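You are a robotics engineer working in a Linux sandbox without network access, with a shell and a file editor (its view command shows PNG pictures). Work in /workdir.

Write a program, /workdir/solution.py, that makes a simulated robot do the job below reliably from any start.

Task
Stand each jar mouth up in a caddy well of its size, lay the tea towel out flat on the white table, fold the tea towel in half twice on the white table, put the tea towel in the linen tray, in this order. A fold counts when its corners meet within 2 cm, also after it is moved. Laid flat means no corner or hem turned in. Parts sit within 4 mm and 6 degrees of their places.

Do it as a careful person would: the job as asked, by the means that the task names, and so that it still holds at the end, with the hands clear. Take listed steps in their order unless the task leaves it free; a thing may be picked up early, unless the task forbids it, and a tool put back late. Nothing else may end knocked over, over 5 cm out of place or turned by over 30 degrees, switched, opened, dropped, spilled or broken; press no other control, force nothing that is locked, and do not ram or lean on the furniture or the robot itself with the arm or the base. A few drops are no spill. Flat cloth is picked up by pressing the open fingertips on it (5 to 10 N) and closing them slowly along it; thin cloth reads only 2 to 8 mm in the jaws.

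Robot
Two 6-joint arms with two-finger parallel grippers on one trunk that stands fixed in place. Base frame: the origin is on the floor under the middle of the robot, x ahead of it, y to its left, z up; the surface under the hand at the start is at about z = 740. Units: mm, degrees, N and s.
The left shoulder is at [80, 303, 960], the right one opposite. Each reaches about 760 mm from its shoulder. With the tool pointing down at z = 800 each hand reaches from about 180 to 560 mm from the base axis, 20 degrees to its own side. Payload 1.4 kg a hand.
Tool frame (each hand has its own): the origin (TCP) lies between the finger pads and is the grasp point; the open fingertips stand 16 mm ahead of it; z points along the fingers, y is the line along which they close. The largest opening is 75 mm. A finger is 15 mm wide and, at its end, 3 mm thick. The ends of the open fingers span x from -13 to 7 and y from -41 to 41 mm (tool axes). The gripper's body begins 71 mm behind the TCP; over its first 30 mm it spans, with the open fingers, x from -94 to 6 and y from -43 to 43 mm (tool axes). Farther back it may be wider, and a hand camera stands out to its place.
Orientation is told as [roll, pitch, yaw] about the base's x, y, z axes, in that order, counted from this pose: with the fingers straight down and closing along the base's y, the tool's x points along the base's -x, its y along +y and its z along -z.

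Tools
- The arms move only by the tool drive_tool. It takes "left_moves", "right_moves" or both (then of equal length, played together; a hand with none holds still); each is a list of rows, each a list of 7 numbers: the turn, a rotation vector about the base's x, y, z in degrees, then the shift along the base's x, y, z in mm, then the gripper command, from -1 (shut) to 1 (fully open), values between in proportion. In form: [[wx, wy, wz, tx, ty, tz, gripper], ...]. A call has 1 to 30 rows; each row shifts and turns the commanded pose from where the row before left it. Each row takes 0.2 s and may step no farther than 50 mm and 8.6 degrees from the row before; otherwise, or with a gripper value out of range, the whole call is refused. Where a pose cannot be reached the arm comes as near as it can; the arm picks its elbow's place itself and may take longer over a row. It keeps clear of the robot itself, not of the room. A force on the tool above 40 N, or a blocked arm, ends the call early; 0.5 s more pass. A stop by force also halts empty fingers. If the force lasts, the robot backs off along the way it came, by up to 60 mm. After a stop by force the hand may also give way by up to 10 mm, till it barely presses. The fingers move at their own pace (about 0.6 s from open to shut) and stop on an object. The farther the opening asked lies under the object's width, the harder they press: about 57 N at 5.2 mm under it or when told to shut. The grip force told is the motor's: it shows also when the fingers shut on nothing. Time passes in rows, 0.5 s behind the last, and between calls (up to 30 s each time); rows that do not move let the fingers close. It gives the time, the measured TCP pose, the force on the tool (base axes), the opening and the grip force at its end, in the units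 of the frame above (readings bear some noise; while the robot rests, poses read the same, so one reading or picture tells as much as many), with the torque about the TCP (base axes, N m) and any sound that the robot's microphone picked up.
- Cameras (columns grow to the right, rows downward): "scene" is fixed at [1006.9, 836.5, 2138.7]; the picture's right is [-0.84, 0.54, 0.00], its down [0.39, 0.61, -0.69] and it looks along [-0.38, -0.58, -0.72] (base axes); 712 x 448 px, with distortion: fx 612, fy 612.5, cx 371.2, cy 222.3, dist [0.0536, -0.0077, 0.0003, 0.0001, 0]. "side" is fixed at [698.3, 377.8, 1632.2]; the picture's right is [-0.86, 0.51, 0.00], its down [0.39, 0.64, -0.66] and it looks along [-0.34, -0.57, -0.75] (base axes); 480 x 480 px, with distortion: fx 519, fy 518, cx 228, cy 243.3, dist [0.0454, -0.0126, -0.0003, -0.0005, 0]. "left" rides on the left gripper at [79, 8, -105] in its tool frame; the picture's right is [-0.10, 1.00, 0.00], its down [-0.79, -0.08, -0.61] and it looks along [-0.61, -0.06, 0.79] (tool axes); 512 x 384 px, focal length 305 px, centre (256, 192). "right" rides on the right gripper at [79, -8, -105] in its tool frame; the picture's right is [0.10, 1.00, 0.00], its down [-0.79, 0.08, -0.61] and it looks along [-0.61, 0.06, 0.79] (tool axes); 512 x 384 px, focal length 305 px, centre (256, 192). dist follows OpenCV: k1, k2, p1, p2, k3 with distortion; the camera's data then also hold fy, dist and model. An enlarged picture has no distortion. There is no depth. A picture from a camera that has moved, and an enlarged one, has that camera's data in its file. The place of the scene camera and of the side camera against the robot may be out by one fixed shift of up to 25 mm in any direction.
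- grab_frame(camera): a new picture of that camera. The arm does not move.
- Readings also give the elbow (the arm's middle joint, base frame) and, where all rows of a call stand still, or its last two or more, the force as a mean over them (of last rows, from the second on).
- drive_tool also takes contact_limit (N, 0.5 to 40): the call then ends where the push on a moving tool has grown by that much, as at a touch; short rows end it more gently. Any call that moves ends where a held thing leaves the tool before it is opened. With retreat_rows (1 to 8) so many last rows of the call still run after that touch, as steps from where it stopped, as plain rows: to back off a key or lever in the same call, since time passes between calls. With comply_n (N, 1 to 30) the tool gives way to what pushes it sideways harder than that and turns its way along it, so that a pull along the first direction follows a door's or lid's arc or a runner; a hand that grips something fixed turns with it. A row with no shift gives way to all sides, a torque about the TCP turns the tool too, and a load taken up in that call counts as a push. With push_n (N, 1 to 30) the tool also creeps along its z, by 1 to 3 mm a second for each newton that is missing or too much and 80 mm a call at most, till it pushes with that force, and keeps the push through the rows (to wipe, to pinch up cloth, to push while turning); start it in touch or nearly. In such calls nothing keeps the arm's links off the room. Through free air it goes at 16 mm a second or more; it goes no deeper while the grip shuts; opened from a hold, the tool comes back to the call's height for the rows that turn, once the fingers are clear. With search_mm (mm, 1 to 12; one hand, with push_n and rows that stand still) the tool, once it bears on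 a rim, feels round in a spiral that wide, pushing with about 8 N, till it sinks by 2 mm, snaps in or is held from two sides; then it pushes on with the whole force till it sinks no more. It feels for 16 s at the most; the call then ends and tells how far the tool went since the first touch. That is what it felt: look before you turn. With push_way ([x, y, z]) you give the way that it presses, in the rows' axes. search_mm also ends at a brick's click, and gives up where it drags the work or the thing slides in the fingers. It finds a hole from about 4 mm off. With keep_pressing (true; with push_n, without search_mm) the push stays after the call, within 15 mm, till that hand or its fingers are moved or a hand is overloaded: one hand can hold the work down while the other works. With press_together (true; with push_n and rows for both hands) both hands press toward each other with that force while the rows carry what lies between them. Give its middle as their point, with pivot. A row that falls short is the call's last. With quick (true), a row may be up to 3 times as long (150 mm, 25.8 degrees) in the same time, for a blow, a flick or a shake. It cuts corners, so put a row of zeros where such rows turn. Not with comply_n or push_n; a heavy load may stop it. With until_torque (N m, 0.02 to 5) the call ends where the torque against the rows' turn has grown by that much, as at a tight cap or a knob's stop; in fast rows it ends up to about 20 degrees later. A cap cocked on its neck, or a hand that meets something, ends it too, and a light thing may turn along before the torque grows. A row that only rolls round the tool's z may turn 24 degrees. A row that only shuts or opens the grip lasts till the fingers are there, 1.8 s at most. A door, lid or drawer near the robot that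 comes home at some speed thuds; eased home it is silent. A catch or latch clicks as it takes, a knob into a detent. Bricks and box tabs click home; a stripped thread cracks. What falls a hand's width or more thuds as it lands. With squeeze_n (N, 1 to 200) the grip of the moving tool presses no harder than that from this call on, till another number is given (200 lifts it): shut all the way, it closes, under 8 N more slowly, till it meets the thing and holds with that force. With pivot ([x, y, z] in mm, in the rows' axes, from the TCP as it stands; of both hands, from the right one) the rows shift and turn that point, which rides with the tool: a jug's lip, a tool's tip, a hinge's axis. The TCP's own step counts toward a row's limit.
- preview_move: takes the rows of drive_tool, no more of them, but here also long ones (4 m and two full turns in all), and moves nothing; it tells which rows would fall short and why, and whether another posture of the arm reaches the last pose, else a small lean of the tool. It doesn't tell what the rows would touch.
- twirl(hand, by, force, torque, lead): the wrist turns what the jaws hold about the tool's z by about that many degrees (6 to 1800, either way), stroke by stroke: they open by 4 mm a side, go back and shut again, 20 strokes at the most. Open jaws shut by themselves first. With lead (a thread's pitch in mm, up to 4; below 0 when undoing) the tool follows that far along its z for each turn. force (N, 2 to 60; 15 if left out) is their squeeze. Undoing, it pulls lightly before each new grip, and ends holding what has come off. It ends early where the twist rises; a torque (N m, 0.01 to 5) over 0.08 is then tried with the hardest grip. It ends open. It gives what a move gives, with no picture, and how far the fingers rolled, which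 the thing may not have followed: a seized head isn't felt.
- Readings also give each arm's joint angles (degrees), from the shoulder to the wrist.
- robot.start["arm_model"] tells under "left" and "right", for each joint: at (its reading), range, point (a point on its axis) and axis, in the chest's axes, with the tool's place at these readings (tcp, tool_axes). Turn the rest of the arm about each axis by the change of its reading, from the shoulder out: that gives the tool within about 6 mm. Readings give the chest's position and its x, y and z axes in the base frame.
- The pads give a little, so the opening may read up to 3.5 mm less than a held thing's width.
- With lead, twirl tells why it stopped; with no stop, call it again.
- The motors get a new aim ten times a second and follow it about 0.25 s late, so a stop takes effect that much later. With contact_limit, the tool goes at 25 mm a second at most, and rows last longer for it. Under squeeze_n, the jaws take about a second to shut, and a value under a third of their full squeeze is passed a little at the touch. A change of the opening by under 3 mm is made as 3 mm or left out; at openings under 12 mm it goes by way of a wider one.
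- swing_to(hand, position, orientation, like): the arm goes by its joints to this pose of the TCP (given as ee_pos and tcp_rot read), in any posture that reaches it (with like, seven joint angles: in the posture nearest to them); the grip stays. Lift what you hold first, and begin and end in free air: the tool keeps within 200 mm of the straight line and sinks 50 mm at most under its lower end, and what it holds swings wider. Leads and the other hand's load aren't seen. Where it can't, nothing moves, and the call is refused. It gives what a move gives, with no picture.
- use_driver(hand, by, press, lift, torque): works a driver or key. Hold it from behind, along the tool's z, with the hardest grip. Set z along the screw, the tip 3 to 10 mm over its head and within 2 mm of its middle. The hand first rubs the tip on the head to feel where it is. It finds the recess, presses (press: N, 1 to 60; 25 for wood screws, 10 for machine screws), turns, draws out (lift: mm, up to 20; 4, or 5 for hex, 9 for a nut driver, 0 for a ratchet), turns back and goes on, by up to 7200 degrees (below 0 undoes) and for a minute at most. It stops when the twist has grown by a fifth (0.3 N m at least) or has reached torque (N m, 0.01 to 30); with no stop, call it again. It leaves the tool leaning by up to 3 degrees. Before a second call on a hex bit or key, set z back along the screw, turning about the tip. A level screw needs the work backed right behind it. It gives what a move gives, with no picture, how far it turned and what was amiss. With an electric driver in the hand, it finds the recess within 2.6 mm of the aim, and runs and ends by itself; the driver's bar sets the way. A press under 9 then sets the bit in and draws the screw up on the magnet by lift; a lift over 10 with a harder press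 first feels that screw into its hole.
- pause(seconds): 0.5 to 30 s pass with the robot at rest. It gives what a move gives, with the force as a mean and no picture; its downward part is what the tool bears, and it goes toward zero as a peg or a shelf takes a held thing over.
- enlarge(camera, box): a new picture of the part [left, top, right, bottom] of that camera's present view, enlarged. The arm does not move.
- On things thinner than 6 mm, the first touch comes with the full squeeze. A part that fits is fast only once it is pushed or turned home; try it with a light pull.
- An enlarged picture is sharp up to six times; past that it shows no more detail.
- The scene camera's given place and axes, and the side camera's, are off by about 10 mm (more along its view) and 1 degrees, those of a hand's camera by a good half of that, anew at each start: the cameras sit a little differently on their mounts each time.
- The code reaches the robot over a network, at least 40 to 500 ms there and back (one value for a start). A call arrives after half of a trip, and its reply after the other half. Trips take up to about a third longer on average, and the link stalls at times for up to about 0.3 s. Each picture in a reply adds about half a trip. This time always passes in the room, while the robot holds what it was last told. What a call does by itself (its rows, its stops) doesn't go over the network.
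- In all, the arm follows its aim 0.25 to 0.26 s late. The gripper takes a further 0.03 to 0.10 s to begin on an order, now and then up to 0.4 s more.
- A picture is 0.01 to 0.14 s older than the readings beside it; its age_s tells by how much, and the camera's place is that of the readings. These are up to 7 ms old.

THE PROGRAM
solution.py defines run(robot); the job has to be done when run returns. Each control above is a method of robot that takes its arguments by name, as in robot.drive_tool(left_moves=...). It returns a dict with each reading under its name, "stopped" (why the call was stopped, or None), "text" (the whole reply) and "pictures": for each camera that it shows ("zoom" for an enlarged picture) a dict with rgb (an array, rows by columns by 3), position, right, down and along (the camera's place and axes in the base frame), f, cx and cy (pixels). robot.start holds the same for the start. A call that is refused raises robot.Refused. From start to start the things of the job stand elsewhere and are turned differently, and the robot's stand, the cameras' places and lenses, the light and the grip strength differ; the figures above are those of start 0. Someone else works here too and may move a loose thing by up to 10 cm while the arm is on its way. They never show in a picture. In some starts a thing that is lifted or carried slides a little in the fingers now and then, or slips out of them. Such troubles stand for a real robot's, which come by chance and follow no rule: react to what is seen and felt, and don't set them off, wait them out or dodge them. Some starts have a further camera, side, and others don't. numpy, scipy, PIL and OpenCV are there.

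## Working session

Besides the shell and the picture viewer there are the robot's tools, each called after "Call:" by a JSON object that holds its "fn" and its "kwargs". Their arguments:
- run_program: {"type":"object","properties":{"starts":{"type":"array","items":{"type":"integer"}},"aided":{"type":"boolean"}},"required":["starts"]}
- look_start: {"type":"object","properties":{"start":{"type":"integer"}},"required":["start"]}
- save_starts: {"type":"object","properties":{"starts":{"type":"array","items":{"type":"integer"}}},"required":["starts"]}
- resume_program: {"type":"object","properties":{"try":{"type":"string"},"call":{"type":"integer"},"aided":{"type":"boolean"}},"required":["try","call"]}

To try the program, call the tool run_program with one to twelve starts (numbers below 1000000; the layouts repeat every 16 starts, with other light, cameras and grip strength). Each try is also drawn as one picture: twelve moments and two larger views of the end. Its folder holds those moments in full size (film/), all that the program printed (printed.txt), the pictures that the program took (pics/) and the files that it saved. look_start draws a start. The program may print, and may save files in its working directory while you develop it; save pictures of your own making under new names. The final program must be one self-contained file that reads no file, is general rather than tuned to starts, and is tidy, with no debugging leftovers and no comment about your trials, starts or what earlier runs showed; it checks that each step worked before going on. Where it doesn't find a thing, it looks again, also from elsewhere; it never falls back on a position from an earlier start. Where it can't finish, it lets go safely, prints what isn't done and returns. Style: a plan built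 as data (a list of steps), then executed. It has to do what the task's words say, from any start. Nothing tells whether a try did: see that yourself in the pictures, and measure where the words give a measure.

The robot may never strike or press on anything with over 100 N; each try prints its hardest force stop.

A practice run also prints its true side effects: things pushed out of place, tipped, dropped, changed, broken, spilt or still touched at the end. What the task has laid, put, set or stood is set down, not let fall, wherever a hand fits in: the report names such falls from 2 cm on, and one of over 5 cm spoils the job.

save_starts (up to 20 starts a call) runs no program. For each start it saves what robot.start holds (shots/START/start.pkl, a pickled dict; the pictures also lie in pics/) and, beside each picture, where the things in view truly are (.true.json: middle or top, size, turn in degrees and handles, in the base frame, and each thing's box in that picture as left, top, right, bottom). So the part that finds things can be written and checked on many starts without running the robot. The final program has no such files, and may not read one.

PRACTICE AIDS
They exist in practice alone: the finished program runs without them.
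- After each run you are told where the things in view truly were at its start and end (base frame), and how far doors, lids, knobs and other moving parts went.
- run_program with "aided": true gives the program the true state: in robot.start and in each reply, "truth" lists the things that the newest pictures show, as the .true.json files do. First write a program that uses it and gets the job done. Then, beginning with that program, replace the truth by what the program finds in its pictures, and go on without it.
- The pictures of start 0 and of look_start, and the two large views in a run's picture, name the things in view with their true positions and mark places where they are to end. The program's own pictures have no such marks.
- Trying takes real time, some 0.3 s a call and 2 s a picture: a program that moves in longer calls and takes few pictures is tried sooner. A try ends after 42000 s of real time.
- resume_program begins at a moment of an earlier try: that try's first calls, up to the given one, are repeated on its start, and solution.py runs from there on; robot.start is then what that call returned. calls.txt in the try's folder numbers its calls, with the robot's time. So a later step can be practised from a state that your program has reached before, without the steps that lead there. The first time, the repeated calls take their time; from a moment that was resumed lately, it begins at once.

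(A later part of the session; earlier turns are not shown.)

View /workdir/runs/009_start15/film.png

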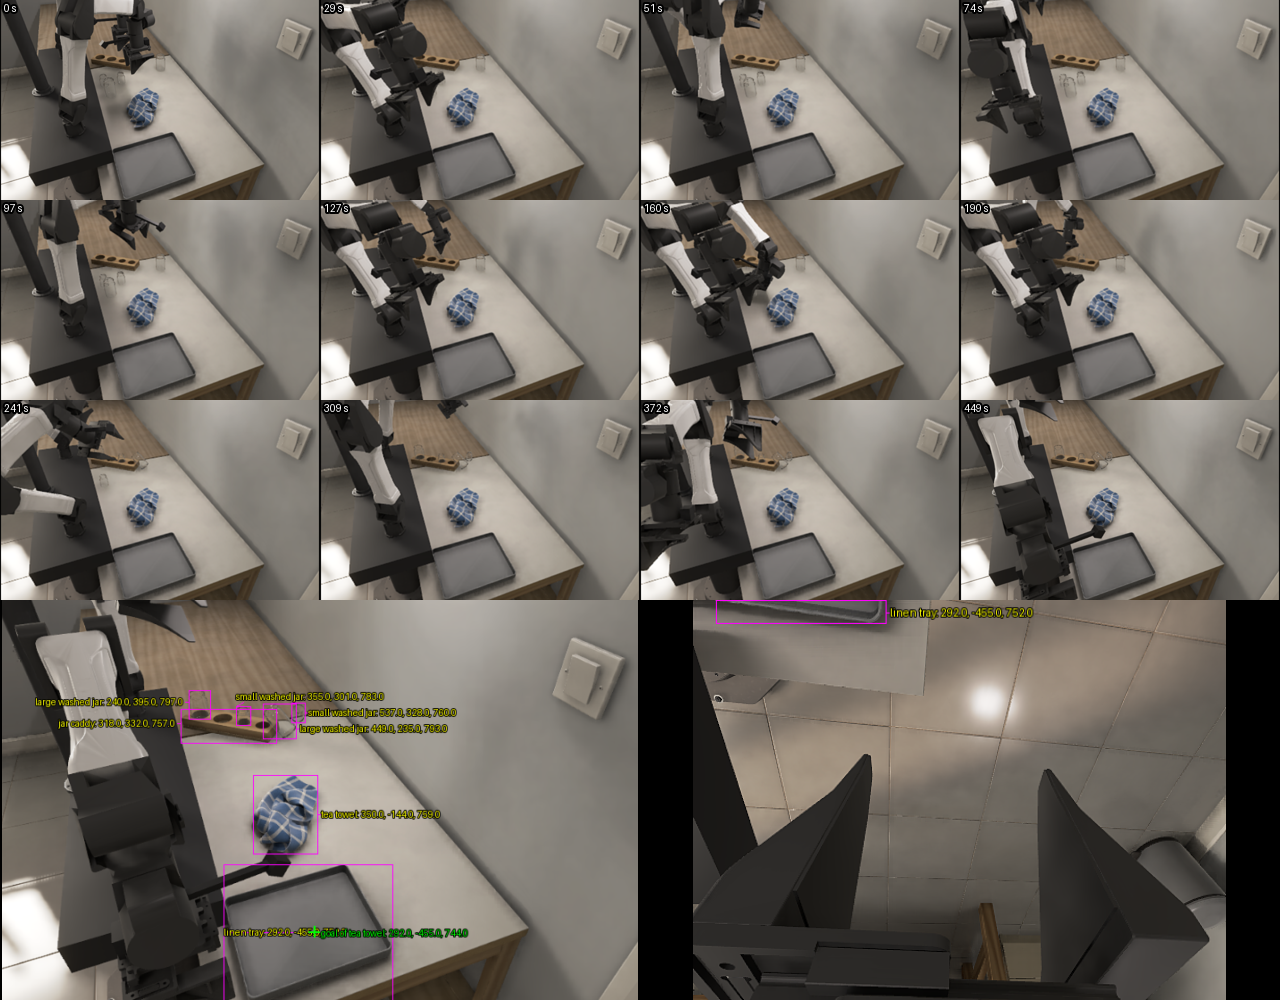

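```bash
cd /workdir
ls runs/005_start2 runs/005_start2/pics | head -70; cat runs/009_start15/calls.txt | sed -n 105,116p | cut -c1-200
```

```text
runs/005_start2:
calls.txt
film
film.png
log.pkl
out.txt
pics
printed.txt
solution.py

runs/005_start2/pics:
000_left.json
000_left.png
000_right.json
000_right.png
000_scene.json
000_scene.png
000_side.json
000_side.png
004_left.json
004_left.png
006_left.json
006_left.png
009_left.json
009_left.png
012_left.json
012_left.png
015_left.json
015_left.png
016_scene.json
016_scene.png
017_side.json
017_side.png
019_right.json
019_right.png
024_right.json
024_right.png
026_scene.json
026_scene.png
105 201.3 s drive_tool
106 201.4 s grab_frame
107 202.6 s drive_tool
108 203.7 s drive_tool
109 203.9 s grab_frame
110 206.2 s drive_tool
111 207.2 s drive_tool
112 210.7 s drive_tool
113 211.5 s swing_to
114 212.7 s drive_tool
115 214.5 s drive_tool
116 219.8 s drive_tool
```

View /workdir/runs/005_start2/film.png

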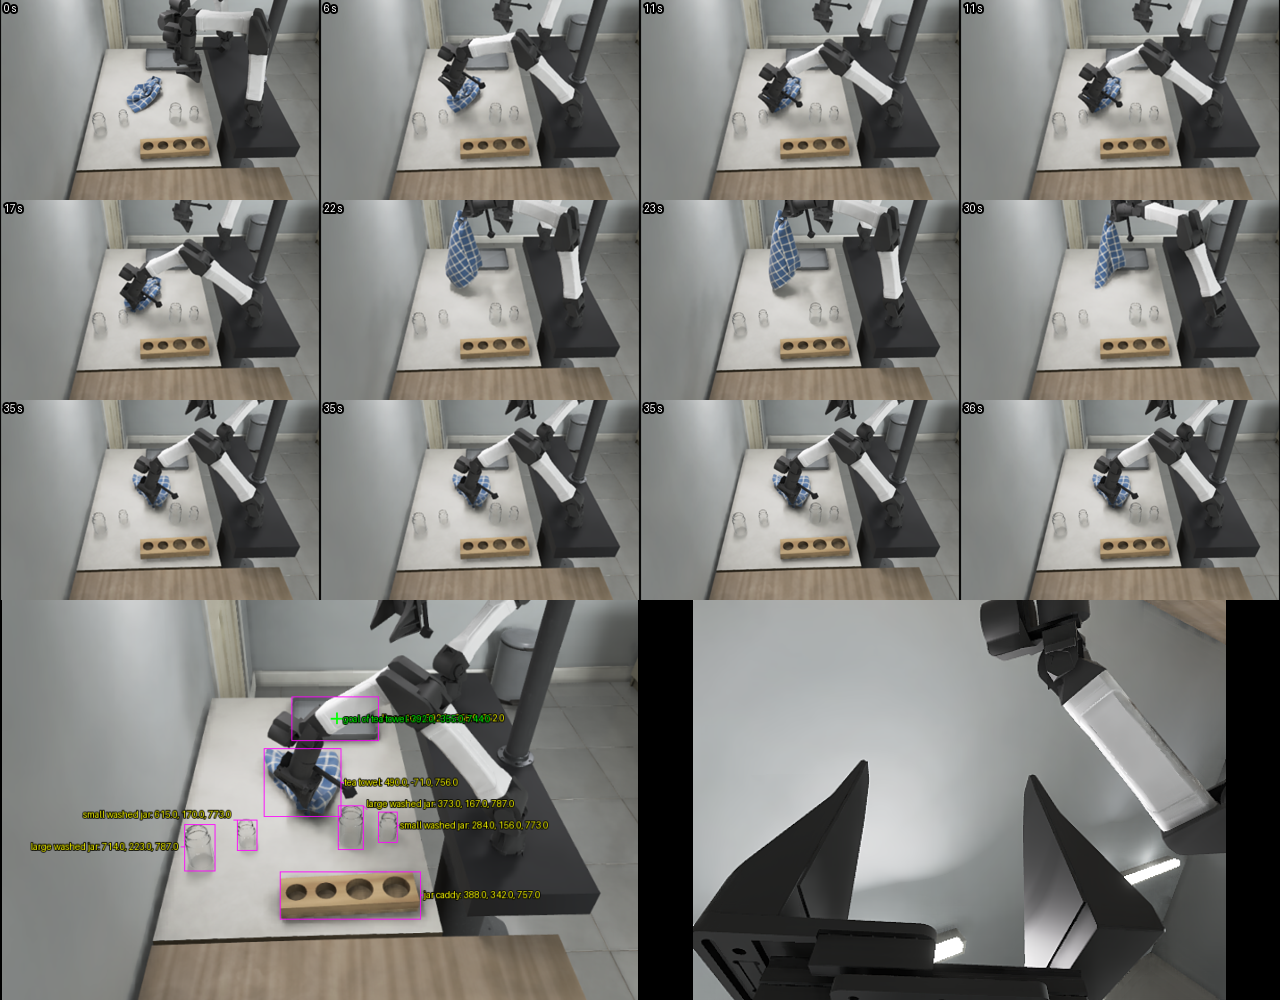

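```bash
cd /workdir; sed -n 1,108p src/42_jars_see.py; sed -n 80,90p src/35_calib.py; cat dev/t14.py | head -30; cat dev/mont.py
```

```text
# ------------------------------------------------------------------------------------ seeing jars

@dataclass(frozen=True)
class JarKind:
    name: str
    radius: float
    height: float

    @property
    def shoulder(self):
        return self.height - 22

    @property
    def profile(self):
        """Height and radius of the outer edges of the foot, the shoulder and the lip."""
        return (0.7, self.radius - 0.7), (self.shoulder, self.radius), (self.height - 0.5, self.radius - 3.5)

    @property
    def rings(self):
        """Height and radius of the dark rings that the glass shows at its lip and its shoulder."""
        return (self.height - 1.5, self.radius - 4.7), (self.shoulder + 1, self.radius - 1)


JAR_KINDS = (JarKind("small", 21.0, 66.0), JarKind("large", 28.0, 94.0))


@dataclass(eq=False)
class Jar:
    kind: JarKind
    foot: np.ndarray
    well: int = None

    @property
    def top(self):
        return self.foot[2] + self.kind.height

    def distance(self, points):
        return outside_prism(norm(points[..., :2] - self.foot[:2]) - self.kind.radius, points[..., 2] - self.top)


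def dark_lines(view, point, tolerance):
    """How much each pixel lies on, or within `tolerance` mm of, a thin dark line near a point."""
    scale = view.scale(point)
    shade = np.log(blur(view.rgb, max(0.5, 0.3 * scale)).mean(axis=2) + 20)
    depth = cv2.morphologyEx(shade, cv2.MORPH_BLACKHAT, disc(max(2, 2.2 * scale)))
    depth = np.maximum(depth - 1.5 * np.median(depth), 0)
    lines = blur(depth / (depth + 0.12), max(0.5, tolerance * scale))
    return np.where(view.unhidden() > 0, lines, np.float32(np.nan))


def jar_lines(kind, foot, eye, axes=np.eye(3)):
    """The dark lines of a jar as seen from `eye`, from its foot: points and their weights."""
    toward = (eye - foot) @ axes
    angles = np.arange(0, 2 * np.pi, np.pi / 14)
    graze = np.arccos(min(kind.radius / norm(toward[:2]), 1))
    (lip, lip_radius), (shoulder, shoulder_radius) = kind.rings
    parts = [at_height(lip_radius * heading(angles), lip),
             at_height(shoulder_radius * heading(bearing(toward) + np.linspace(-1.8, 1.8, 16)), shoulder)]
    parts += [(kind.radius - 0.8) * heading(bearing(toward) + way * graze)
              + np.linspace(4, shoulder, 12)[:, None] * UP for way in (1, -1)]
    return np.vstack(parts) @ axes.T


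def jar_scores(view, lines, kind, feet, axes=np.eye(3)):
    """How well jars at these places, all near each other, match a view, and the share of them in sight."""
    points = jar_lines(kind, feet.mean(axis=0), view.position, axes)
    values = sample(lines, view.project(feet[:, None] + points))
    return np.nan_to_num(values).mean(axis=1), np.isfinite(values).mean(axis=1)


def square_steps(reach, step):
    steps = np.arange(-round(reach / step), round(reach / step) + 1) * step
    return at_height(np.stack(np.meshgrid(steps, steps), axis=-1).reshape(-1, 2), 0.0)


def fit_jar(views, kind, foot, reach, tolerance):
    """The place near `foot` where an upright jar matches the views best, and how far it stands out."""
    maps = [(view, dark_lines(view, foot, tolerance)) for view in views]

    def scores(feet):
        total, shown = np.sum([jar_scores(view, lines, kind, feet) for view, lines in maps], axis=0)
        return total / (shown + 0.1)

    for span, step in ((reach, 1.5), (1.5, 0.25)):
        feet = foot + square_steps(span, step)
        foot = feet[scores(feet).argmax()]
    around = scores(foot + 9 * heading(np.arange(0, 2 * np.pi, np.pi / 8)))
    return foot, scores(foot[None])[0] - around.mean()


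def jar_candidates(views, table, kind, count=5):
    """The places on or by the table where the views show most of a jar's lip and shoulder."""
    grid, score = Grid(table.middle, 600, 2), 0.0
    maps = [(view, dark_lines(view, view.on_plane(view.size / [2, 3], TABLE_Z), 1.5)) for view in views]
    for (height, radius), share in zip(kind.rings, (1.0, 0.5)):
        total = weight = 0.0
        for view, lines in maps:
            mapped = grid.map(view, lines, TABLE_Z + height, np.nan)
            total, weight = total + np.nan_to_num(mapped), weight + np.isfinite(mapped)
        distance = norm(square_steps(radius + 12, grid.cell)) - radius
        ring, band = (np.exp(-0.5 * (distance / width) ** 2) for width in (1.5, 6.0))
        kernel = (ring / ring.sum() - band / band.sum()).reshape(round(len(ring) ** 0.5), -1)
        score = score + share * cv2.filter2D(np.float32(total / (weight + 0.5)), -1, kernel)
    score *= table.outside(grid.points) < 100
    peaks = score == cv2.dilate(score, disc(8))
    return at_height(grid.points[peaks][np.argsort(-score[peaks])[:count]], TABLE_Z)


    def to_own(self, points):
        return (points - at_height(self.place, 0.0)) @ self.axes

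    def outside(self, points):
        """How far points lie outside the footprint; below 0 inside it."""
        beyond = abs(self.to_own(at_height(points, 0.0))[..., :2]) - self.half
        return norm(np.maximum(beyond, 0)) + np.minimum(beyond.max(axis=-1), 0)


def solve_pose(view, points, pixels, across, tolerance):
    """Shifts a view's pose till points fall on their edges. Returns the weighted system and misses."""
from lg import *
from sol import *
import truth,time,types
def fake_station(s):
    r=types.SimpleNamespace(start=pickle.load(open(f'/workdir/shots/{s}/start.pkl','rb')))
    st=Station(r); T={t['name']:t for t in truth.things(s)}
    tt=T.get('white table',dict(top=[323,-373,740],yaw=45)); st.room.table=Landmark.table([*tt['top'][:2],tt['yaw']*DEG])
    c=T['jar caddy']; st.room.caddy=Landmark.caddy([*c['centre'][:2],(c['yaw']+90)*DEG])
    c=T.get('linen tray') or T['tray']; st.room.tray=Landmark.tray([*(c.get('centre') or c['top'])[:2],(c['yaw']+90)*DEG])
    st.room.jars=[Jar(JAR_KINDS[t['size'][1]>50],at_height(t['centre'],740)) for t in truth.things(s) if 'washed' in t['name']]
    return st
def sim(st):
    o=[]
    while any(j.well is None for j in st.room.jars) and len(o)<7:
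        try: x=JarPlanner(st).next_transfer()
        except Trouble as e: return o+[(-99,str(e))]
        o.append((x.merit,'%s%s>%s %s l%.0f y%.0f/%.0f m%.0f |'%(x.jar.kind.name[0],x.jar.foot[:2].astype(int),x.well,x.arm.name[0],x.lean/DEG,x.pick_yaw/DEG,x.place_yaw/DEG,x.merit))); x.jar.foot=x.goal; x.jar.well=x.well
    return o
if __name__=='__main__':
  rng=np.random.default_rng(0)
  for s in (2,3,4,7,9,10,12,13,15):
    st=fake_station(s); t=time.time(); o=sim(st)
    print(s,'%.1fs'%(time.time()-t),*[x[1] for x in o])
    ms=[]
    while len(ms)<6:
        st=fake_station(s); j=st.room.jars[rng.integers(4)]; j.foot+=rng.uniform(40,100)*heading(rng.uniform(0,7))
        if st.room.table.outside(j.foot)>-40 or st.room.free_space(j.foot+10*UP,[j])<j.kind.radius+10: continue
        p=j.foot[:2].copy(); o=sim(st); ms.append('%d:%.0f'%(len(o),min(o)[0])+(str(p.round()) if min(o)[0]<0 else ''))
    print('    ',*ms)
import cv2,numpy as np,sys
def mont(ims,cols,out,h=384):
    ims=[cv2.imread(i) if isinstance(i,str) else i for i in ims]
    ims=[cv2.resize(i,(round(i.shape[1]*h/i.shape[0]),h),interpolation=cv2.INTER_AREA) for i in ims]
    rows=[np.hstack(ims[k:k+cols]) for k in range(0,len(ims),cols)]
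    W=max(r.shape[1] for r in rows)
    cv2.imwrite(out,np.vstack([np.pad(r,((0,0),(0,W-r.shape[1]),(0,0))) for r in rows]))
if __name__=='__main__':
    mont(sys.argv[3:],int(sys.argv[1]),'/workdir/view/a.png',int(sys.argv[2]))
```

```bash
cd /workdir; cat > src/70_towel_see.py <<'E'
# -------------------------------------------------------------------------------- seeing the towel

TOWEL_SIDE, CLOTH_Z = 340.0, TABLE_Z + 2
OUTLINE_STEP = 4.0


def left_of(way):
    return np.cross(UP, way)


def blueness(view, table):
    """How much bluer than the white table each pixel is."""
    shade = np.log(blur(view.rgb, 0.9) + 12)
    tint, points = shade[..., 2] - shade[..., 0], table_points(table, 20)
    pixels = view.project(points[view.depth(points) > 50])
    white = sample(tint, pixels)[sample(view.unhidden(), pixels, 0) > 0.9] if len(pixels) else []
    return tint - np.clip(np.percentile([0, *white], 25), -0.25, 0.08)


def shaded_cells(grid, eye, box, top):
    """The cells of the table that a box covers or hides from an eye."""
    corners = at_height(box.corners, top)
    shadow = eye + (corners - eye) * (eye[2] - TABLE_Z) / max(eye[2] - top, 20)
    hull = cv2.convexHull(grid.to_cells(np.vstack([corners, shadow])).astype(np.int32))
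    return cv2.fillConvexPoly(np.zeros(grid.points.shape[:2], np.uint8), hull, 1) > 0


def thread_directions(colours):
    """The direction of the towel's check in each cell, as a complex number of four times its angle."""
    down, right = np.gradient(blur(np.log(colours[..., 0] + 20), 1.0))
    slope = right + 1j * down
    return slope ** 4 / (abs(slope) ** 3 + 1e-9)


class Towel:
    """The towel's outline on the table, anticlockwise: where some view shows it and none shows bare table."""

    def __init__(self, room, views, in_tray=False):
        self.views, self.grid = views, Grid(room.table.middle, 560, 2)
        grid = self.grid
        cloth, bare = np.zeros((2, *grid.points.shape[:2]), np.uint8)
        for view in views:
            shown = grid.shown(view, CLOTH_Z) & ~shaded_cells(grid, view.position, room.caddy, SAFE_HEIGHT)
            shown &= in_tray | ~shaded_cells(grid, view.position, room.tray, TRAY_TOP)
            blue = grid.map(view, np.float32(blueness(view, room.table)), CLOTH_Z) > 0.2
            blue = cv2.morphologyEx(np.uint8(blue & shown), cv2.MORPH_OPEN, disc(1))
            blue = cv2.morphologyEx(blue, cv2.MORPH_CLOSE, disc(7))
            cloth |= blue
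            bare |= cv2.erode(np.uint8(shown), disc(3)) & (1 - blue)
        mask = cloth & (1 - bare) & (room.table.outside(grid.points) < 40)
        self.mask = cv2.morphologyEx(cv2.morphologyEx(mask, cv2.MORPH_OPEN, disc(1)), cv2.MORPH_CLOSE, disc(7))
        contours, _ = cv2.findContours(self.mask, cv2.RETR_EXTERNAL, cv2.CHAIN_APPROX_NONE)
        contour = max(contours, key=cv2.contourArea, default=np.zeros((1, 1, 2), np.int32))[::-1]
        self.area = cv2.contourArea(contour) * grid.cell ** 2
        self.mask = cv2.fillPoly(0 * self.mask, [contour], 1)
        self.share_seen = cv2.dilate(bare, disc(5))[contour[:, 0, 1], contour[:, 0, 0]].mean()
        ring = at_height(grid.to_room(np.vstack([contour[:, 0], contour[0]])), TABLE_Z)
        way = np.concatenate([[0], np.cumsum(norm(np.diff(ring, axis=0)))])
        self.outline = resample(ring, way, np.arange(0, way[-1] + 1e-6, OUTLINE_STEP))
        self.points = at_height(grid.points[self.mask > 0], TABLE_Z)
        self.middle = self.points.mean(axis=0)

    def depth(self, points):
        """How far points lie inside the outline."""
        inside = cv2.distanceTransform(self.mask, cv2.DIST_L2, 5)
        return self.grid.cell * sample(inside, self.grid.to_cells(points), 0)

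    def hems(self):
        """The ends of the straight stretches of the outline that run along the check, the longest first."""
        count, spans = len(self.outline), np.arange(int(1.25 * TOWEL_SIDE / OUTLINE_STEP))
        ahead = self.outline[(np.arange(count)[:, None] + spans) % count] - self.outline[:, None]
        bulge = np.tril(abs(left_of(unit(ahead)) @ np.swapaxes(ahead, 1, 2))).max(axis=2)
        merit = (norm(ahead) - 3 * bulge) * (bulge < 3 + 0.04 * norm(ahead))
        threads, hems = self.grid.merge(self.views, CLOTH_Z, thread_directions)[self.mask > 0], []
        while merit.max() > 110:
            first, span = np.unravel_index(merit.argmax(), merit.shape)
            start, along, length = self.outline[first], unit(ahead[first, span]), norm(ahead[first, span])
            offset = (np.arange(count)[:, None] - first) % count
            merit[(offset < span - 3) | (offset + spans > count + 3)] = 0
            x, y = (self.points - start) @ along, (self.points - start) @ left_of(along)
            band = threads[(x > 0) & (x < length) & (y > bulge[first, span] + 5) & (y < 70)]
            alignment = (band.sum() * np.exp(-4j * bearing(along))).real / (abs(band).sum() + 1e-9)
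            hems.append((start, start + length * along, alignment))
        return hems

    def corners(self):
        """The corners, anticlockwise, of the four-sided figure that fits the outline."""
        corners = at_height(cv2.boxPoints(cv2.minAreaRect(np.float32(self.outline[:, :2]))), TABLE_Z)
        for _ in range(3):
            normals = left_of(unit(np.roll(corners, -1, axis=0) - corners))
            nearest = abs(self.outline @ normals.T - (corners * normals).sum(axis=1)).argmin(axis=1)
            if np.bincount(nearest, minlength=4).min() < 5:
                break
            lines = np.array([cv2.fitLine(np.float32(self.outline[nearest == side, :2]), cv2.DIST_HUBER, 0, 0.01, 0.01)
                              for side in range(4)])[..., 0]
            lines = np.cross(at_height(lines[:, 2:], 1.0), at_height(lines, 0.0))
            crossings = np.cross(np.roll(lines, 1, axis=0), lines)
            if abs(crossings[:, 2]).min() < 0.7:
                break
            corners = at_height(crossings / crossings[:, 2:], TABLE_Z)
        return corners


def see_towel(station, near=None, in_tray=False):
    """Looks for the towel around some points, and all over the table if it is not wholly there."""
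    room, views = station.room, []
    for attempt in range(4):
        points = table_points(room.table, 45)
        if near is not None:
            points = points[norm(points[:, None, :2] - near[:, :2]).min(axis=1) < 70]
        views += station.overlook(station.arms, points)
        if attempt == 1:
            station.park(showing=points)
        if attempt < 2:
            views += station.watch(surroundings(points, 40))
        towel = Towel(room, views, in_tray)
        near = towel.points[::60] if towel.area > 0.1 * TOWEL_SIDE ** 2 else None
        if near is not None and towel.share_seen > 0.98 - 0.15 * attempt:
            room.towel = near[:, :2]
            return towel
    raise Trouble("the tea towel is not in sight")


E
cat > src/72_towel_haul.py <<'E'
# ------------------------------------------------------------------------------- hauling the towel

PINCH_OPENING, PINCH_FORCE = 34.0, 6.0
HOVER, NEAR = 70.0, 14.0
HAND_ANGLES = [np.array([0, 180]) * DEG, np.arange(-75, 76, 15) * DEG,
               np.arange(-70, 91, 10) * DEG, np.arange(-60, 61, 15) * DEG]
SUBSTEPS = 6


@dataclass
class Pull:
    """What one hand does with the towel.

    It pinches the cloth from `gather` away up to the first point of the track and lets go at the
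    last. `hem` is the heading along which the fingers should close, at each point of the track.
    """
    arm: Arm
    track: np.ndarray
    hem: np.ndarray
    gather: np.ndarray
    strictness: float


def canted_attitude(yaw, lean, cant):
    return turn_about(2, yaw) @ turn_about(0, cant) @ attitude(0, lean)


def cheapest_sequence(costs, axes, weight):
    """The cheapest way through one grid of costs after the other; steps cost their square.

    It never moves along the first axis. Returns the cost and the values of the axes on the way.
    """
    totals = [costs[0]]
    for cost in costs[1:]:
        total = totals[-1]
        for index, axis in enumerate(axes[1:], 1):
            steps = weight * (axis[:, None] - axis) ** 2
            total = np.moveaxis((np.moveaxis(total, index, -1)[..., None] + steps).min(axis=-2), -1, index)
        totals.append(total + cost)
    grid = np.stack(np.meshgrid(*axes, indexing="ij"), axis=-1).reshape(-1, len(axes))
    way = [grid[totals[-1].argmin()]]
    for total in totals[-2::-1]:
        steps = np.where(grid[:, 0] == way[0][0], weight * norm(grid - way[0]) ** 2, np.inf)
        way.insert(0, grid[(total.ravel() + steps).argmin()])
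    return totals[-1].min(), np.array(way)


class Haul:
    """One or two hands pinch the towel, take it along their tracks and let go of it."""

    def __init__(self, station, pulls):
        self.station, self.rig, self.room = station, station.rig, station.room
        self.pulls, self.paths, costs = pulls, {}, {}
        for pull in pulls * len(pulls):
            costs[pull.arm], self.paths[pull.arm] = self.steer(pull)
            if costs[pull.arm] > 1e3 or len(self.paths) == len(pulls) and self.mutual_gap > 20:
                break
        self.cost = sum(costs.values()) + 1e3 * (self.mutual_gap < 8)

    @property
    def mutual_gap(self):
        if len(self.paths) < 2:
            return np.inf
        (arm, path), (other, other_path) = self.paths.items()
        return gap_between(arm, path, other, other_path, (PINCH_OPENING,) * 2).min()

    def steer(self, pull):
        """The cost and the joint path of the best attitudes of a hand along its track."""
        arm, other = pull.arm, self.rig.other(pull.arm)
        tips = np.vstack([pull.track[0] + HOVER * UP, pull.track, pull.track[-1] + HOVER * UP])
        tips[:2] += pull.gather / 2
        yaws = np.pad(pull.hem, 1, mode="edge") + np.pi / 2
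        flip, twist, lean, cant = np.meshgrid(*HAND_ANGLES, indexing="ij")
        costs = []
        for index, (tip, yaw) in enumerate(zip(tips, yaws)):
            joints = arm.reach_tip(tip, canted_attitude(yaw + flip + twist, lean, cant))
            margin = 6 + 2 * arm.slack(joints) / DEG
            usable = (margin > 6) & ((index > 1) | (abs(cant) < DEG))
            gaps = self.room.clearance(arm, joints[usable], PINCH_OPENING) - 4
            margin[usable] = np.minimum(margin[usable], gaps)
            usable &= margin > 0
            if other in self.paths and usable.any():
                gaps = gap_between(arm, joints[usable], other, self.paths[other][index * SUBSTEPS], (PINCH_OPENING,) * 2)
                margin[usable] = np.minimum(margin[usable], np.maximum(gaps - 14, (gaps - 14) / 6))
            at_rest = index in (1, len(tips) - 2)
            posture = (pull.strictness * twist ** 2 + cant ** 2 + 0.3 * lean ** 2) * (3 if at_rest else 0.3)
            costs.append(np.where(usable, 3 * np.exp(-np.maximum(margin, -20) / 7) + posture, 1e4))
        cost, angles = cheapest_sequence(costs, HAND_ANGLES, 2.0)
        angles[:, 0] += yaws
        stations = np.arange(len(tips)) * SUBSTEPS
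        tips, angles = (resample(values, stations, np.arange(stations[-1] + 1)) for values in (tips, angles))
        path = arm.reach_tip(tips, canted_attitude(angles[:, :2].sum(axis=1), angles[:, 2], angles[:, 3]))
        is_sound = (arm.slack(path).min() > -2.5 * DEG and abs(np.diff(path, axis=0)).max() < 20 * DEG
                    and self.room.clearance(arm, path, PINCH_OPENING).min() > 2)
        return cost + 1e3 * (not is_sound), path

    def postures(self, index, rise=0.0):
        """The arms' postures at a point of their paths, raised by some height."""
        poses = {arm: arm.forward(path[index]) for arm, path in self.paths.items()}
        return {arm: arm.inverse(position + rise * UP, tool) for arm, (position, tool) in poses.items()}

    def check_hold(self):
        if min(arm.width for arm in self.paths) < 0.4:
            raise Trouble("the fingers do not hold the towel")

    def approach(self):
        station = self.station
        station.park(*[arm for arm in station.arms if arm not in self.paths] or [self.pulls[1].arm])
        for arm, path in self.paths.items():
            arm.opening = PINCH_OPENING
            station.travel(arm, path[0])

    def pinch(self):
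        """Presses the open fingertips on the cloth and closes them; the inner ones stay where they are."""
        rig, near = self.rig, self.postures(SUBSTEPS, NEAR)
        rig.follow({arm: straight(arm, arm.joints, goal) for arm, goal in near.items()}, speed=0.4)
        rig.settle(near, within=2.5, tries=3)
        rig.follow({arm: [goal] for arm, goal in self.postures(SUBSTEPS, -3).items()}, 0.15, PINCH_FORCE, rest=2)
        aims = {}
        for pull in self.pulls:
            arm, (position, tool) = pull.arm, pull.arm.pose
            step = arm.inverse(position - tool[:, 1] * (tool[:, 1] @ pull.gather) / 2, tool) - arm.joints
            aims[arm], arm.opening = arm.aim + np.outer([0.25, 0.5, 0.75, 1, 1], step), 0.0
        rig.send(aims, squeeze_n=100)
        rig.set_jaws(dict.fromkeys(aims, 0.0), squeeze_n=200)
        self.check_hold()

    def carry(self):
        self.rig.follow({arm: path[SUBSTEPS + 2:-SUBSTEPS] for arm, path in self.paths.items()}, speed=0.6, rest=2)
        self.check_hold()
        self.rig.settle(self.postures(-SUBSTEPS - 1), within=3, tries=2)

    def release(self):
        self.rig.set_jaws(dict.fromkeys(self.paths, PINCH_OPENING))
        self.rig.follow({arm: path[-SUBSTEPS:] for arm, path in self.paths.items()}, speed=0.4)

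    def run(self):
        self.approach()
        self.pinch()
        self.carry()
        self.release()


def best_haul(station, options, enough=3):
    """The best of the first few options that the arms can carry out; each is a cost and its pulls."""
    found = []
    for cost, pulls in options:
        haul = Haul(station, pulls)
        if haul.cost < 1e3:
            found.append((cost + haul.cost, haul))
        if len(found) == enough:
            break
    return min(found, key=lambda option: option[0], default=(0, None))[1]


E
cat > src/74_towel_steps.py <<'E'
# -------------------------------------------------------------- spreading, folding and putting away

HEM_INSET, CORNER_INSET = 14.0, 8.0
GRIP_INSET = CORNER_INSET + PINCH_OPENING
DRAG = 45.0


def reach_margin(room, arm, points):
    """Roughly how much room a hand has to spare when it works at some points."""
    radius = norm((points - arm.base)[..., :2])
    free = [room.free_space(at_height(points, z)) - needed for z, needed in ((TABLE_Z + 50, 25), (TRUNK_BOTTOM, 35))]
    return np.min([*free, (680 - radius) / 3, (radius - 190) / 2], axis=0)


def best_places(room, outline, reaches, count):
    """Poses (cost, middle, axes) for a shape on the table: clear of all else, and handy for the arms.

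    The outline, and the points that each arm has to reach, are given in the shape's own axes.
    """
    middles = table_points(room.table, 20)
    middles = middles[(room.table.outside(middles) < -110) & (room.free_space(middles) > 80)]
    axes = turn_about(2, np.arange(0, 360, 10) * DEG)

    def placed(points):
        return middles[:, None, None] + at_height(points, 0.0) @ np.swapaxes(axes, 1, 2)

    margins = [np.minimum(room.free_space(placed(outline)), -room.table.outside(placed(outline))).min(-1, keepdims=True) - 12]
    margins += [reach_margin(room, arm, placed(points)) for arm, points in reaches.items()]
    costs = np.exp(-np.clip(np.concatenate(margins, axis=-1), -200, None) / 15).sum(axis=-1)
    for _ in range(count if len(middles) else 0):
        spot, turn = np.unravel_index(costs.argmin(), costs.shape)
        yield 3 * costs[spot, turn], middles[spot], axes[turn]
        costs[np.outer(norm(middles - middles[spot]) < 50, axes[:, :, 0] @ axes[turn, :, 0] > 0.9)] = np.inf


def laying_track(start, end, way, hang):
    """Lifts cloth that hangs this far clear of the table, then trails it down along `way`."""
    top = end - (hang + DRAG) * way + (hang + 10) * UP
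    rise = np.array([[0.03, 0.12], [0.3, 0.42], [0.65, 0.75], [1, 1]])
    descent = np.array([[hang, hang - 22], [0.68 * hang, 0.65 * hang], [0.35 * hang, 0.34 * hang], [25, 28], [0, 10]])
    return np.vstack([start, start + (top - start) * rise[:, [0, 0, 1]], end + descent @ [-way, UP]])


def hem_grips(towel, start, end):
    """For both ends of a hem: where the cloth is held, and from where it is gathered."""
    grips = []
    for corner, along in ((start, unit(end - start)), (end, unit(start - end))):
        steps = np.stack(np.meshgrid(np.arange(0, 60, 3), np.arange(0, 25, 3)), axis=-1).reshape(-1, 2)
        steps = steps[np.argsort(norm(steps))] + [CORNER_INSET, HEM_INSET]
        outer = corner + steps @ [along, left_of(unit(end - start))]
        on_cloth = (towel.depth(outer) > CORNER_INSET - 3) & (towel.depth(outer + PINCH_OPENING * along) > HEM_INSET - 5)
        grips.append((outer[on_cloth.argmax()] + PINCH_OPENING * along, -PINCH_OPENING * along))
    return grips


def spreads(station, towel, hem):
    """Ways to take the towel by both ends of a hem and lay it out."""
    left, right = station.arms
    grips, half = hem_grips(towel, *hem), TOWEL_SIDE / 2
    span = norm(grips[0][0] - grips[1][0])
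    hang = np.hypot(TOWEL_SIDE - HEM_INSET, TOWEL_SIDE - GRIP_INSET - span)
    outline = rectangle_outline(np.array([half + DRAG / 2, half]), 0, 40, None, 0).points - [DRAG / 2, 0, 0]
    reaches = {arm: np.array([[x, arm.side * (half - 25)] for x in (half, -half, half - hang - DRAG + 20)])
               for arm in station.arms}
    for cost, middle, axes in best_places(station.room, outline, reaches, 8):
        way, across = axes[:, 0], axes[:, 1]
        for (first, gather), (second, _) in sorted([grips, grips[::-1]], key=lambda pair: -pair[0][1] @ across):
            turn = wrap(bearing(across) - bearing(gather))
            if abs(turn) > 125 * DEG:
                continue
            track = laying_track((first + second) / 2, middle + (half - HEM_INSET) * way, way, hang)
            share = np.interp(np.arange(len(track)), [1, 4], [0, 1])
            hem_heading = bearing(gather) + turn * share
            apart = heading(hem_heading) * (span / 2 + 4 * share)[:, None]
            yield cost + abs(turn), [Pull(left, track + apart, hem_heading, gather, 1.0),
                                     Pull(right, track - apart, hem_heading, -gather, 1.0)]


def trails(station, towel, tip):
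    """Ways to lift the towel with one hand near a point of its outline and trail it down again."""
    inner = towel.points[towel.depth(towel.points) > PINCH_OPENING / 2 + 2]
    grip, hang = inner[norm(inner - tip).argmin()], 1.32 * TOWEL_SIDE
    kite = np.array([[-230, 0], [-90, -130], [-90, 130], [60, -75], [60, 75], [210, 0]])
    options = []
    for arm in station.arms:
        reaches = {hand: np.array([[-220, 0], [-90, -120], [-90, 120]]) for hand in station.arms}
        reaches[arm] = np.vstack([reaches[arm], [[220, 0], [220 - hang - DRAG, 0]]])
        for cost, middle, axes in best_places(station.room, kite, reaches, 4):
            track = laying_track(grip, middle + 220 * axes[:, 0], axes[:, 0], hang)
            pull = Pull(arm, track, bearing(track - arm.base) + np.pi / 2, np.zeros(3), 0.1)
            options.append((cost + 3 * np.exp(-reach_margin(station.room, arm, grip) / 15), [pull]))
    return sorted(options, key=lambda option: option[0])


def folding_track(start, end, height):
    arch = np.array([[0, 0], [0.07, 0.1], [0.28, 0.31], [0.5, 0.41], [0.73, 0.3], [0.92, 0.13], [1, 0]])
    rise = np.maximum(arch[:, 1] * norm(end - start), height * arch[:, 0])
    return start + np.outer(arch[:, 0], end - start) + np.outer(rise, UP)


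def folds(station, corners, sides, hands):
    """Ways to fold one of some sides over onto the opposite one, with one hand or with two."""
    options = []
    for side in sides:
        first, second, third, fourth = np.roll(corners, -side, axis=0)
        along, length = unit(second - first), norm(second - first)
        shares = [0.5] if hands == 1 else [GRIP_INSET / length, 1 - GRIP_INSET / length]
        for arms in itertools.permutations(station.arms, hands):
            pulls, cost = [], 0
            for arm, share in zip(arms, shares):
                start, end = first + share * (second - first), fourth + share * (third - fourth)
                inset = HEM_INSET * unit(end - start)
                track = folding_track(start + inset, end - inset, 16)
                gather = PINCH_OPENING * along * np.sign(share - 0.5)
                pulls.append(Pull(arm, track, np.full(len(track), bearing(along)), gather, 3.0))
                cost += 3 * np.exp(-reach_margin(station.room, arm, track[[0, -1]]) / 15).sum()
            options.append((cost, pulls))
    return sorted(options, key=lambda option: option[0])


E
python3 - <<'E'
import sys; sys.path.insert(0,'dev')
from ed import *
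sub('50_station.py',
("""    def park(self""","""    def visit(self, arm, postures):
        \"\"\"Travels to the first of some postures to which there is a clear way; returns its number.\"\"\"
        for number, posture in enumerate(postures[:6]):
            try:
                path = self.route(arm, posture)
            except Trouble:
                continue
            if abs(posture - arm.joints).max() > 1.5 * DEG:
                self.rig.follow({arm: path}, rest=2)
            return number
        raise Trouble(f"the {arm.name} arm has no clear way")

    def park(self"""),
("self.travel(arm, postures[(cost + 9 * (self.clearance(arm, postures) < 25)).argmin()], rest=2)",
 "self.visit(arm, postures[np.argsort(cost + 9 * (self.clearance(arm, postures) < 25))])"),
("""            self.travel(arm, joints[gain.argmax()], rest=2)
            times_seen += steepness[gain.argmax()]
""","""            order = np.argsort(-gain)
            times_seen += steepness[order[self.visit(arm, joints[order])]]
"""))
sub('55_survey.py',
("station.travel(arm, max(postures[lowest > min(0.45, 0.75 * lowest.max())][:60], key=worth), rest=2)",
 "station.visit(arm, sorted(postures[lowest > min(0.45, 0.75 * lowest.max())][:60], key=worth, reverse=True))"))
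sub('42_jars_see.py',
("total, shown = np.sum([jar_scores(view, lines, kind, feet) for view, lines in maps], axis=0)",
 "total, shown = sum((np.array(jar_scores(view, lines, kind, feet)) for view, lines in maps), np.zeros((2, len(feet))))"))
E
python3 build.py
cat > dev/t22.py <<'E'
from t14 import *
def towel_station(s):
    st=fake_station(s); js=sorted(st.room.jars,key=lambda j:j.kind.radius)
    for w,j in enumerate(js): j.well=w
    st.room.move_caddy(st.room.caddy.place.copy()); return st
class Sq:
    def __init__(s,m,a,half=(170,170)):
        s.box=Landmark([*m[:2],a],np.array(half,float),740,[]); p=square_steps(260,4)+at_height(m,740); s.points=p[s.box.outside(p)<0]
    def depth(s,p): return -s.box.outside(p)
def show(h):
    if h is None: return None
    return 'c%.1f gap%.0f '%(h.cost,min(h.mutual_gap,999))+' '.join('%s %s>%s'%(p.arm.name[0],p.track[0,:2].astype(int),p.track[-1,:2].astype(int)) for p in h.pulls)
if __name__=='__main__':
  for s in map(int,sys.argv[1:]):
    st=towel_station(s); T=[t for t in truth.things(s) if 'towel' in t['name']][0]; c=np.array(T['own_corners'],float)
    t=time.time(); tw=Sq(c[[1,3]].mean(0),bearing(c[3]-c[1]),(140,70)); o=trails(st,tw,at_height(c[3],740)); h=best_haul(st,o,2)
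    print(s,'trail %.1fs'%(time.time()-t),np.array([x[0] for x in o[:3]]),show(h),h and h.pulls[0].track[4])
    if h:
        tr=h.pulls[0].track; d=unit(at_height(tr[-1]-tr[4],0)); tip=at_height(tr[-1]-450*d,740)
        tw=Sq(tip+240*d,bearing(d)+np.pi/4); cs=tw.box.corners; k=norm(cs-tip).argmin()
        for hem in((cs[k],cs[k]+.6*(cs[(k+1)%4]-cs[k])),(cs[k]+.6*(cs[k-1]-cs[k]),cs[k])):
            t=time.time(); h2=best_haul(st,spreads(st,tw,hem),2); print('   spread %.1fs'%(time.time()-t),show(h2))
            if h2: h=h2
        if len(h.pulls)==2:
            a,b=[p.track[-1] for p in h.pulls]; d=-left_of(unit(a-b)); tw=Sq((a+b)/2-156*d,bearing(d)); print('   flat',tw.box.place/[1,1,DEG])
            t=time.time(); f=best_haul(st,folds(st,tw.box.corners,range(4),2)); print('   fold %.1fs'%(time.time()-t),show(f))
E
python3 dev/t22.py 2 0 11 15 5
```

```text
2274 lines
2 trail 1.2s [0.83 0.99 1.27] c1.4 gap999 l [581  64]>[593 253] [ 276.   -124.74 1198.8 ]
   spread 3.0s c5.5 gap26 l [464 -63]>[648  68] r [344 -73]>[648 -58]
   spread 2.3s c5.8 gap28 l [303  71]>[648  69] r [314 -48]>[648 -58]
   flat [492.   5.  -0.]
   fold 2.0s c1.5 gap102 r [ 648 -123]>[ 336 -123] l [648 133]>[336 133]
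0 trail 1.2s [2.13 2.61 3.75] c1.1 gap999 r [ 453 -347]>[ 431 -462] [ 346.17   23.92 1198.8 ]
   spread 5.6s c12.8 gap17 l [341 -61]>[ 525 -197] r [ 272 -159]>[ 589 -307]
   spread 3.4s c14.9 gap27 l [380 -54]>[ 525 -197] r [ 478 -123]>[ 589 -307]
   flat [ 421.99 -330.57   30.  ]
   fold 2.3s None
11 trail 1.1s [3.92 4.53 7.2 ] c1.3 gap999 l [492 369]>[650 406] [ 272.26   89.   1198.8 ]
   spread 2.6s c12.1 gap36 l [468 116]>[666 280] r [348 127]>[644 154]
   spread 2.0s c12.0 gap34 l [333 277]>[666 280] r [323 157]>[644 154]
   flat [502. 245. -10.]
   fold 2.1s c4.2 gap149 l [370 398]>[677 343] r [326 146]>[633  91]
15 trail 1.1s [0.44 0.64 0.69] c1.3 gap999 r [425 -47]>[ 542 -305] [ 295.1   122.12 1198.8 ]
   spread 5.3s c7.9 gap24 l [319  40]>[396  69] r [288 -75]>[522  47]
   spread 2.8s c6.7 gap30 l [353  60]>[328 101] r [469  29]>[456 100]
   flat [392. -55.  90.]
   fold 2.0s c4.0 gap55 r [520 100]>[ 519 -211] l [264 101]>[ 263 -210]
5 trail 1.1s [0.59 0.8  0.87] c1.3 gap999 r [531 -99]>[ 593 -283] [ 276.     94.74 1198.8 ]
   spread 2.4s c5.6 gap28 l [314  18]>[648  48] r [ 303 -101]>[648 -78]
   spread 2.2s c6.8 gap22 l [344  43]>[648  48] r [464  33]>[648 -78]
   flat [492. -15.  -0.]
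   fold 2.3s c1.6 gap103 r [ 648 -143]>[ 336 -143] l [648 113]>[336 113]
```

```bash
cd /workdir; cat >> src/74_towel_steps.py <<'E'
def lies_flat(towel):
    """Whether the outline is the whole square, with no corner or hem turned in."""
    corners = towel.corners()
    sides = norm(np.roll(corners, -1, axis=0) - corners)
    square = np.linspace(corners, np.roll(corners, -1, axis=0), 30).reshape(-1, 1, 3)
    return (abs(sides - TOWEL_SIDE) < 13).all() and norm(square - towel.outline).min(axis=1).max() < 11


def next_spread(station, towel, held):
    """The haul that best opens the towel, by other points than those just held."""
    def is_new(*points):
        return any(norm(held - point).min(initial=1e3) > 75 for point in points)

    for start, end, alignment in towel.hems():
        if alignment > 0.4 and 190 < norm(end - start) < 1.08 * TOWEL_SIDE and is_new(start, end):
            if haul := best_haul(station, spreads(station, towel, (start, end)), 2):
                return haul
    for tip in towel.tips():
        if is_new(tip) and (haul := best_haul(station, trails(station, towel, tip), 2)):
            return haul
    raise Trouble("the tea towel is out of reach")


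E
python3 - <<'E'
import sys; sys.path.insert(0,'dev')
from ed import *
sub('70_towel_see.py',("    def hems(self):","""    def tips(self):
        \"\"\"The points of the outline that stand out most, the farthest first.\"\"\"
        tips = []
        for point in self.outline[np.argsort(-norm(self.outline - self.middle))]:
            if all(norm(point - tip) > 110 for tip in tips):
                tips.append(point)
        return tips

    def hems(self):"""))
sub('74_towel_steps.py',("(680 - radius) / 3,","(660 - radius) / 4,"))
E
cat > dev/tw.py <<'E'
def towel_truth(st,robot):
    t=robot.known['tea towel']; f=truth_map(st,robot)
    return np.array([f(c) for c in t['own_corners']])
def draw_towel(st,tw,name,true=None,haul=None):
    g=Grid(tw.middle,280,1.25); im=np.dstack([g.merge(tw.views,CLOTH_Z,lambda c:c[...,k]) for k in (2,1,0)])
    im=np.ascontiguousarray(np.clip(im*1.1,0,255).astype(np.uint8)); P=lambda p:tuple(g.to_cells(p).round().astype(int).tolist())
    for p in tw.outline: cv2.circle(im,P(p),0,(0,255,255),1)
    for a,b,al in tw.hems():
        cv2.line(im,P(a),P(b),(0,200,0) if al>.4 else (0,0,255),1); cv2.putText(im,'%.0f %.2f'%(norm(b-a),al),P((a+b)/2-left_of(unit(b-a))*25-[40,0,0]),0,.45,(0,0,0),1)
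    if true is not None:
        for k,c in enumerate(true): cv2.circle(im,P(c),3,(255,0,255),-1); cv2.putText(im,'%d:%.0f'%(k,c[2]-740),P(c),0,.45,(255,0,255),1)
    if haul:
        for p in haul.pulls: cv2.line(im,P(p.track[0]),P(p.track[0]+p.gather),(0,100,255),3); cv2.line(im,P(p.track[0]),P(p.track[-1]),(0,100,255),1)
    cv2.imwrite(name,im)
def show_haul(h):
    return 'c%.1f gap%.0f '%(h.cost,min(h.mutual_gap,999))+' '.join('%s %s>%s'%(p.arm.name[0],p.track[0,:2].astype(int),p.track[-1,:2].astype(int)) for p in h.pulls)
def trace_towel(robot,st):
    def seen(tw,*a,**k):
        c=towel_truth(st,robot); tw.tag='t%03d'%robot.n; draw_towel(st,tw,tw.tag+'.png',c); q=tw.corners(); st.last_towel=tw
        return tw.tag,'area %.2f seen %.2f'%(tw.area/TOWEL_SIDE**2,tw.share_seen),'sides',norm(np.roll(q,-1,0)-q).round(),'true',norm(np.roll(c,-1,0)-c).round(),(c[:,2]-740).round(),'err',norm(q[:,None,:2]-c[:,:2]).min(0).round(),robot.known['tea towel'].get('lies_open')
    trace('see_towel',seen)
    def pinched(r,h):
        for a in h.paths: st.look(st.cameras[a.name])
        draw_towel(st,st.last_towel,st.last_towel.tag+'h.png',towel_truth(st,robot),h)
        return show_haul(h),[(p.arm.width,(p.arm.tip-p.track[0]).round()) for p in h.pulls]
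    trace('pinch',pinched,Haul)
    def carried(r,h):
        for a in h.paths: st.look(st.cameras[a.name])
        return [(p.arm.width,(p.arm.tip-p.track[-1]).round()) for p in h.pulls]
    trace('carry',carried,Haul)
def restore(robot,path):
    import types
    m=types.ModuleType('sol'); sys.modules['sol']=m; m.__dict__.update({k:v for k,v in globals().items() if isinstance(v,type)})
    st,known=pickle.load(open(path,'rb')); st.rig.robot=robot; robot.known={**known,**robot.known}; return st
E
python3 - <<'E'
s=open('/workdir/dev/x_jars.py').read(); i=s.index('def experiment')
open('/workdir/dev/jr.py','w').write(s[:i]); open('/workdir/dev/x_jars.py','w').write(s[i:])
b=open('/workdir/build.py').read().replace("open('/workdir/dev/harness.py').read()+'\\n'","''.join(open('/workdir/dev/'+f+'.py').read() for f in ('harness','jr','tw'))")
open('/workdir/build.py','w').write(b)
h=open('/workdir/dev/harness.py').read().replace("r=st.rig.robot; st.rig.robot=None; dump(","r=st.rig.robot; st.rig.robot=None; t=st.__dict__.pop('last_towel',None); dump(").replace("st.rig.robot=r; say","st.rig.robot=r; st.last_towel=t; say")
open('/workdir/dev/harness.py','w').write(h)
E
python3 build.py
cat > dev/t23.py <<'E'
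from lg import *
from sol import *
import types,time
from mont import mont
exec(open('dev/jr.py').read()); exec(open('dev/tw.py').read())
fs=[]
for s in (0,1,2,3,4,8,9,10,11):
    run=f'009_start{s}'; st,known=pickle.load(open(f'runs/{run}/survey.pk','rb')); V=logviews(run,st); rb=types.SimpleNamespace(known=known)
    c=towel_truth(st,rb) if 'white table' in known else None
    ks=[k for k in V if k<60 and V[k].focal==V[k].camera.focal]
    f=[k for k in ks if not V[k].camera.arm]; h=[k for k in ks if k>max(f)][:4]
    t=time.time(); tw=Towel(st.room,[V[k] for k in f+h]); print(s,f,h,'%.1fs'%(time.time()-t),tw.area/340**2,tw.share_seen); draw_towel(st,tw,f'/tmp/t{s}.png',c); fs.append(f'/tmp/t{s}.png')
mont([cv2.imread(f)[70:-70,70:-70] for f in fs],3,'view/a.png',400)
E
python3 dev/t23.py
```

```text
2305 lines
0 [38, 39] [41, 43, 45, 47] 0.7s 0.0 1.0
1 [39, 41, 42] [44, 46, 48, 50] 0.7s 0.1736159169550173 1.0
2 [39, 40] [42, 45, 47, 49] 0.5s 0.17728373702422145 1.0
3 [39, 40] [42, 44, 46, 48] 0.5s 0.0 1.0
4 [36, 38, 39] [41, 43, 45, 47] 0.6s 0.18301038062283737 1.0
8 [41, 42] [44, 46, 48, 50] 0.6s 0.18304498269896194 1.0
9 [46, 47] [49, 51, 53, 55] 0.6s 0.0 1.0
10 [40, 41] [43, 46, 48, 50] 0.5s 0.14273356401384082 1.0
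11 [49, 50] [52, 54, 56, 58] 0.6s 0.0 0.0
```

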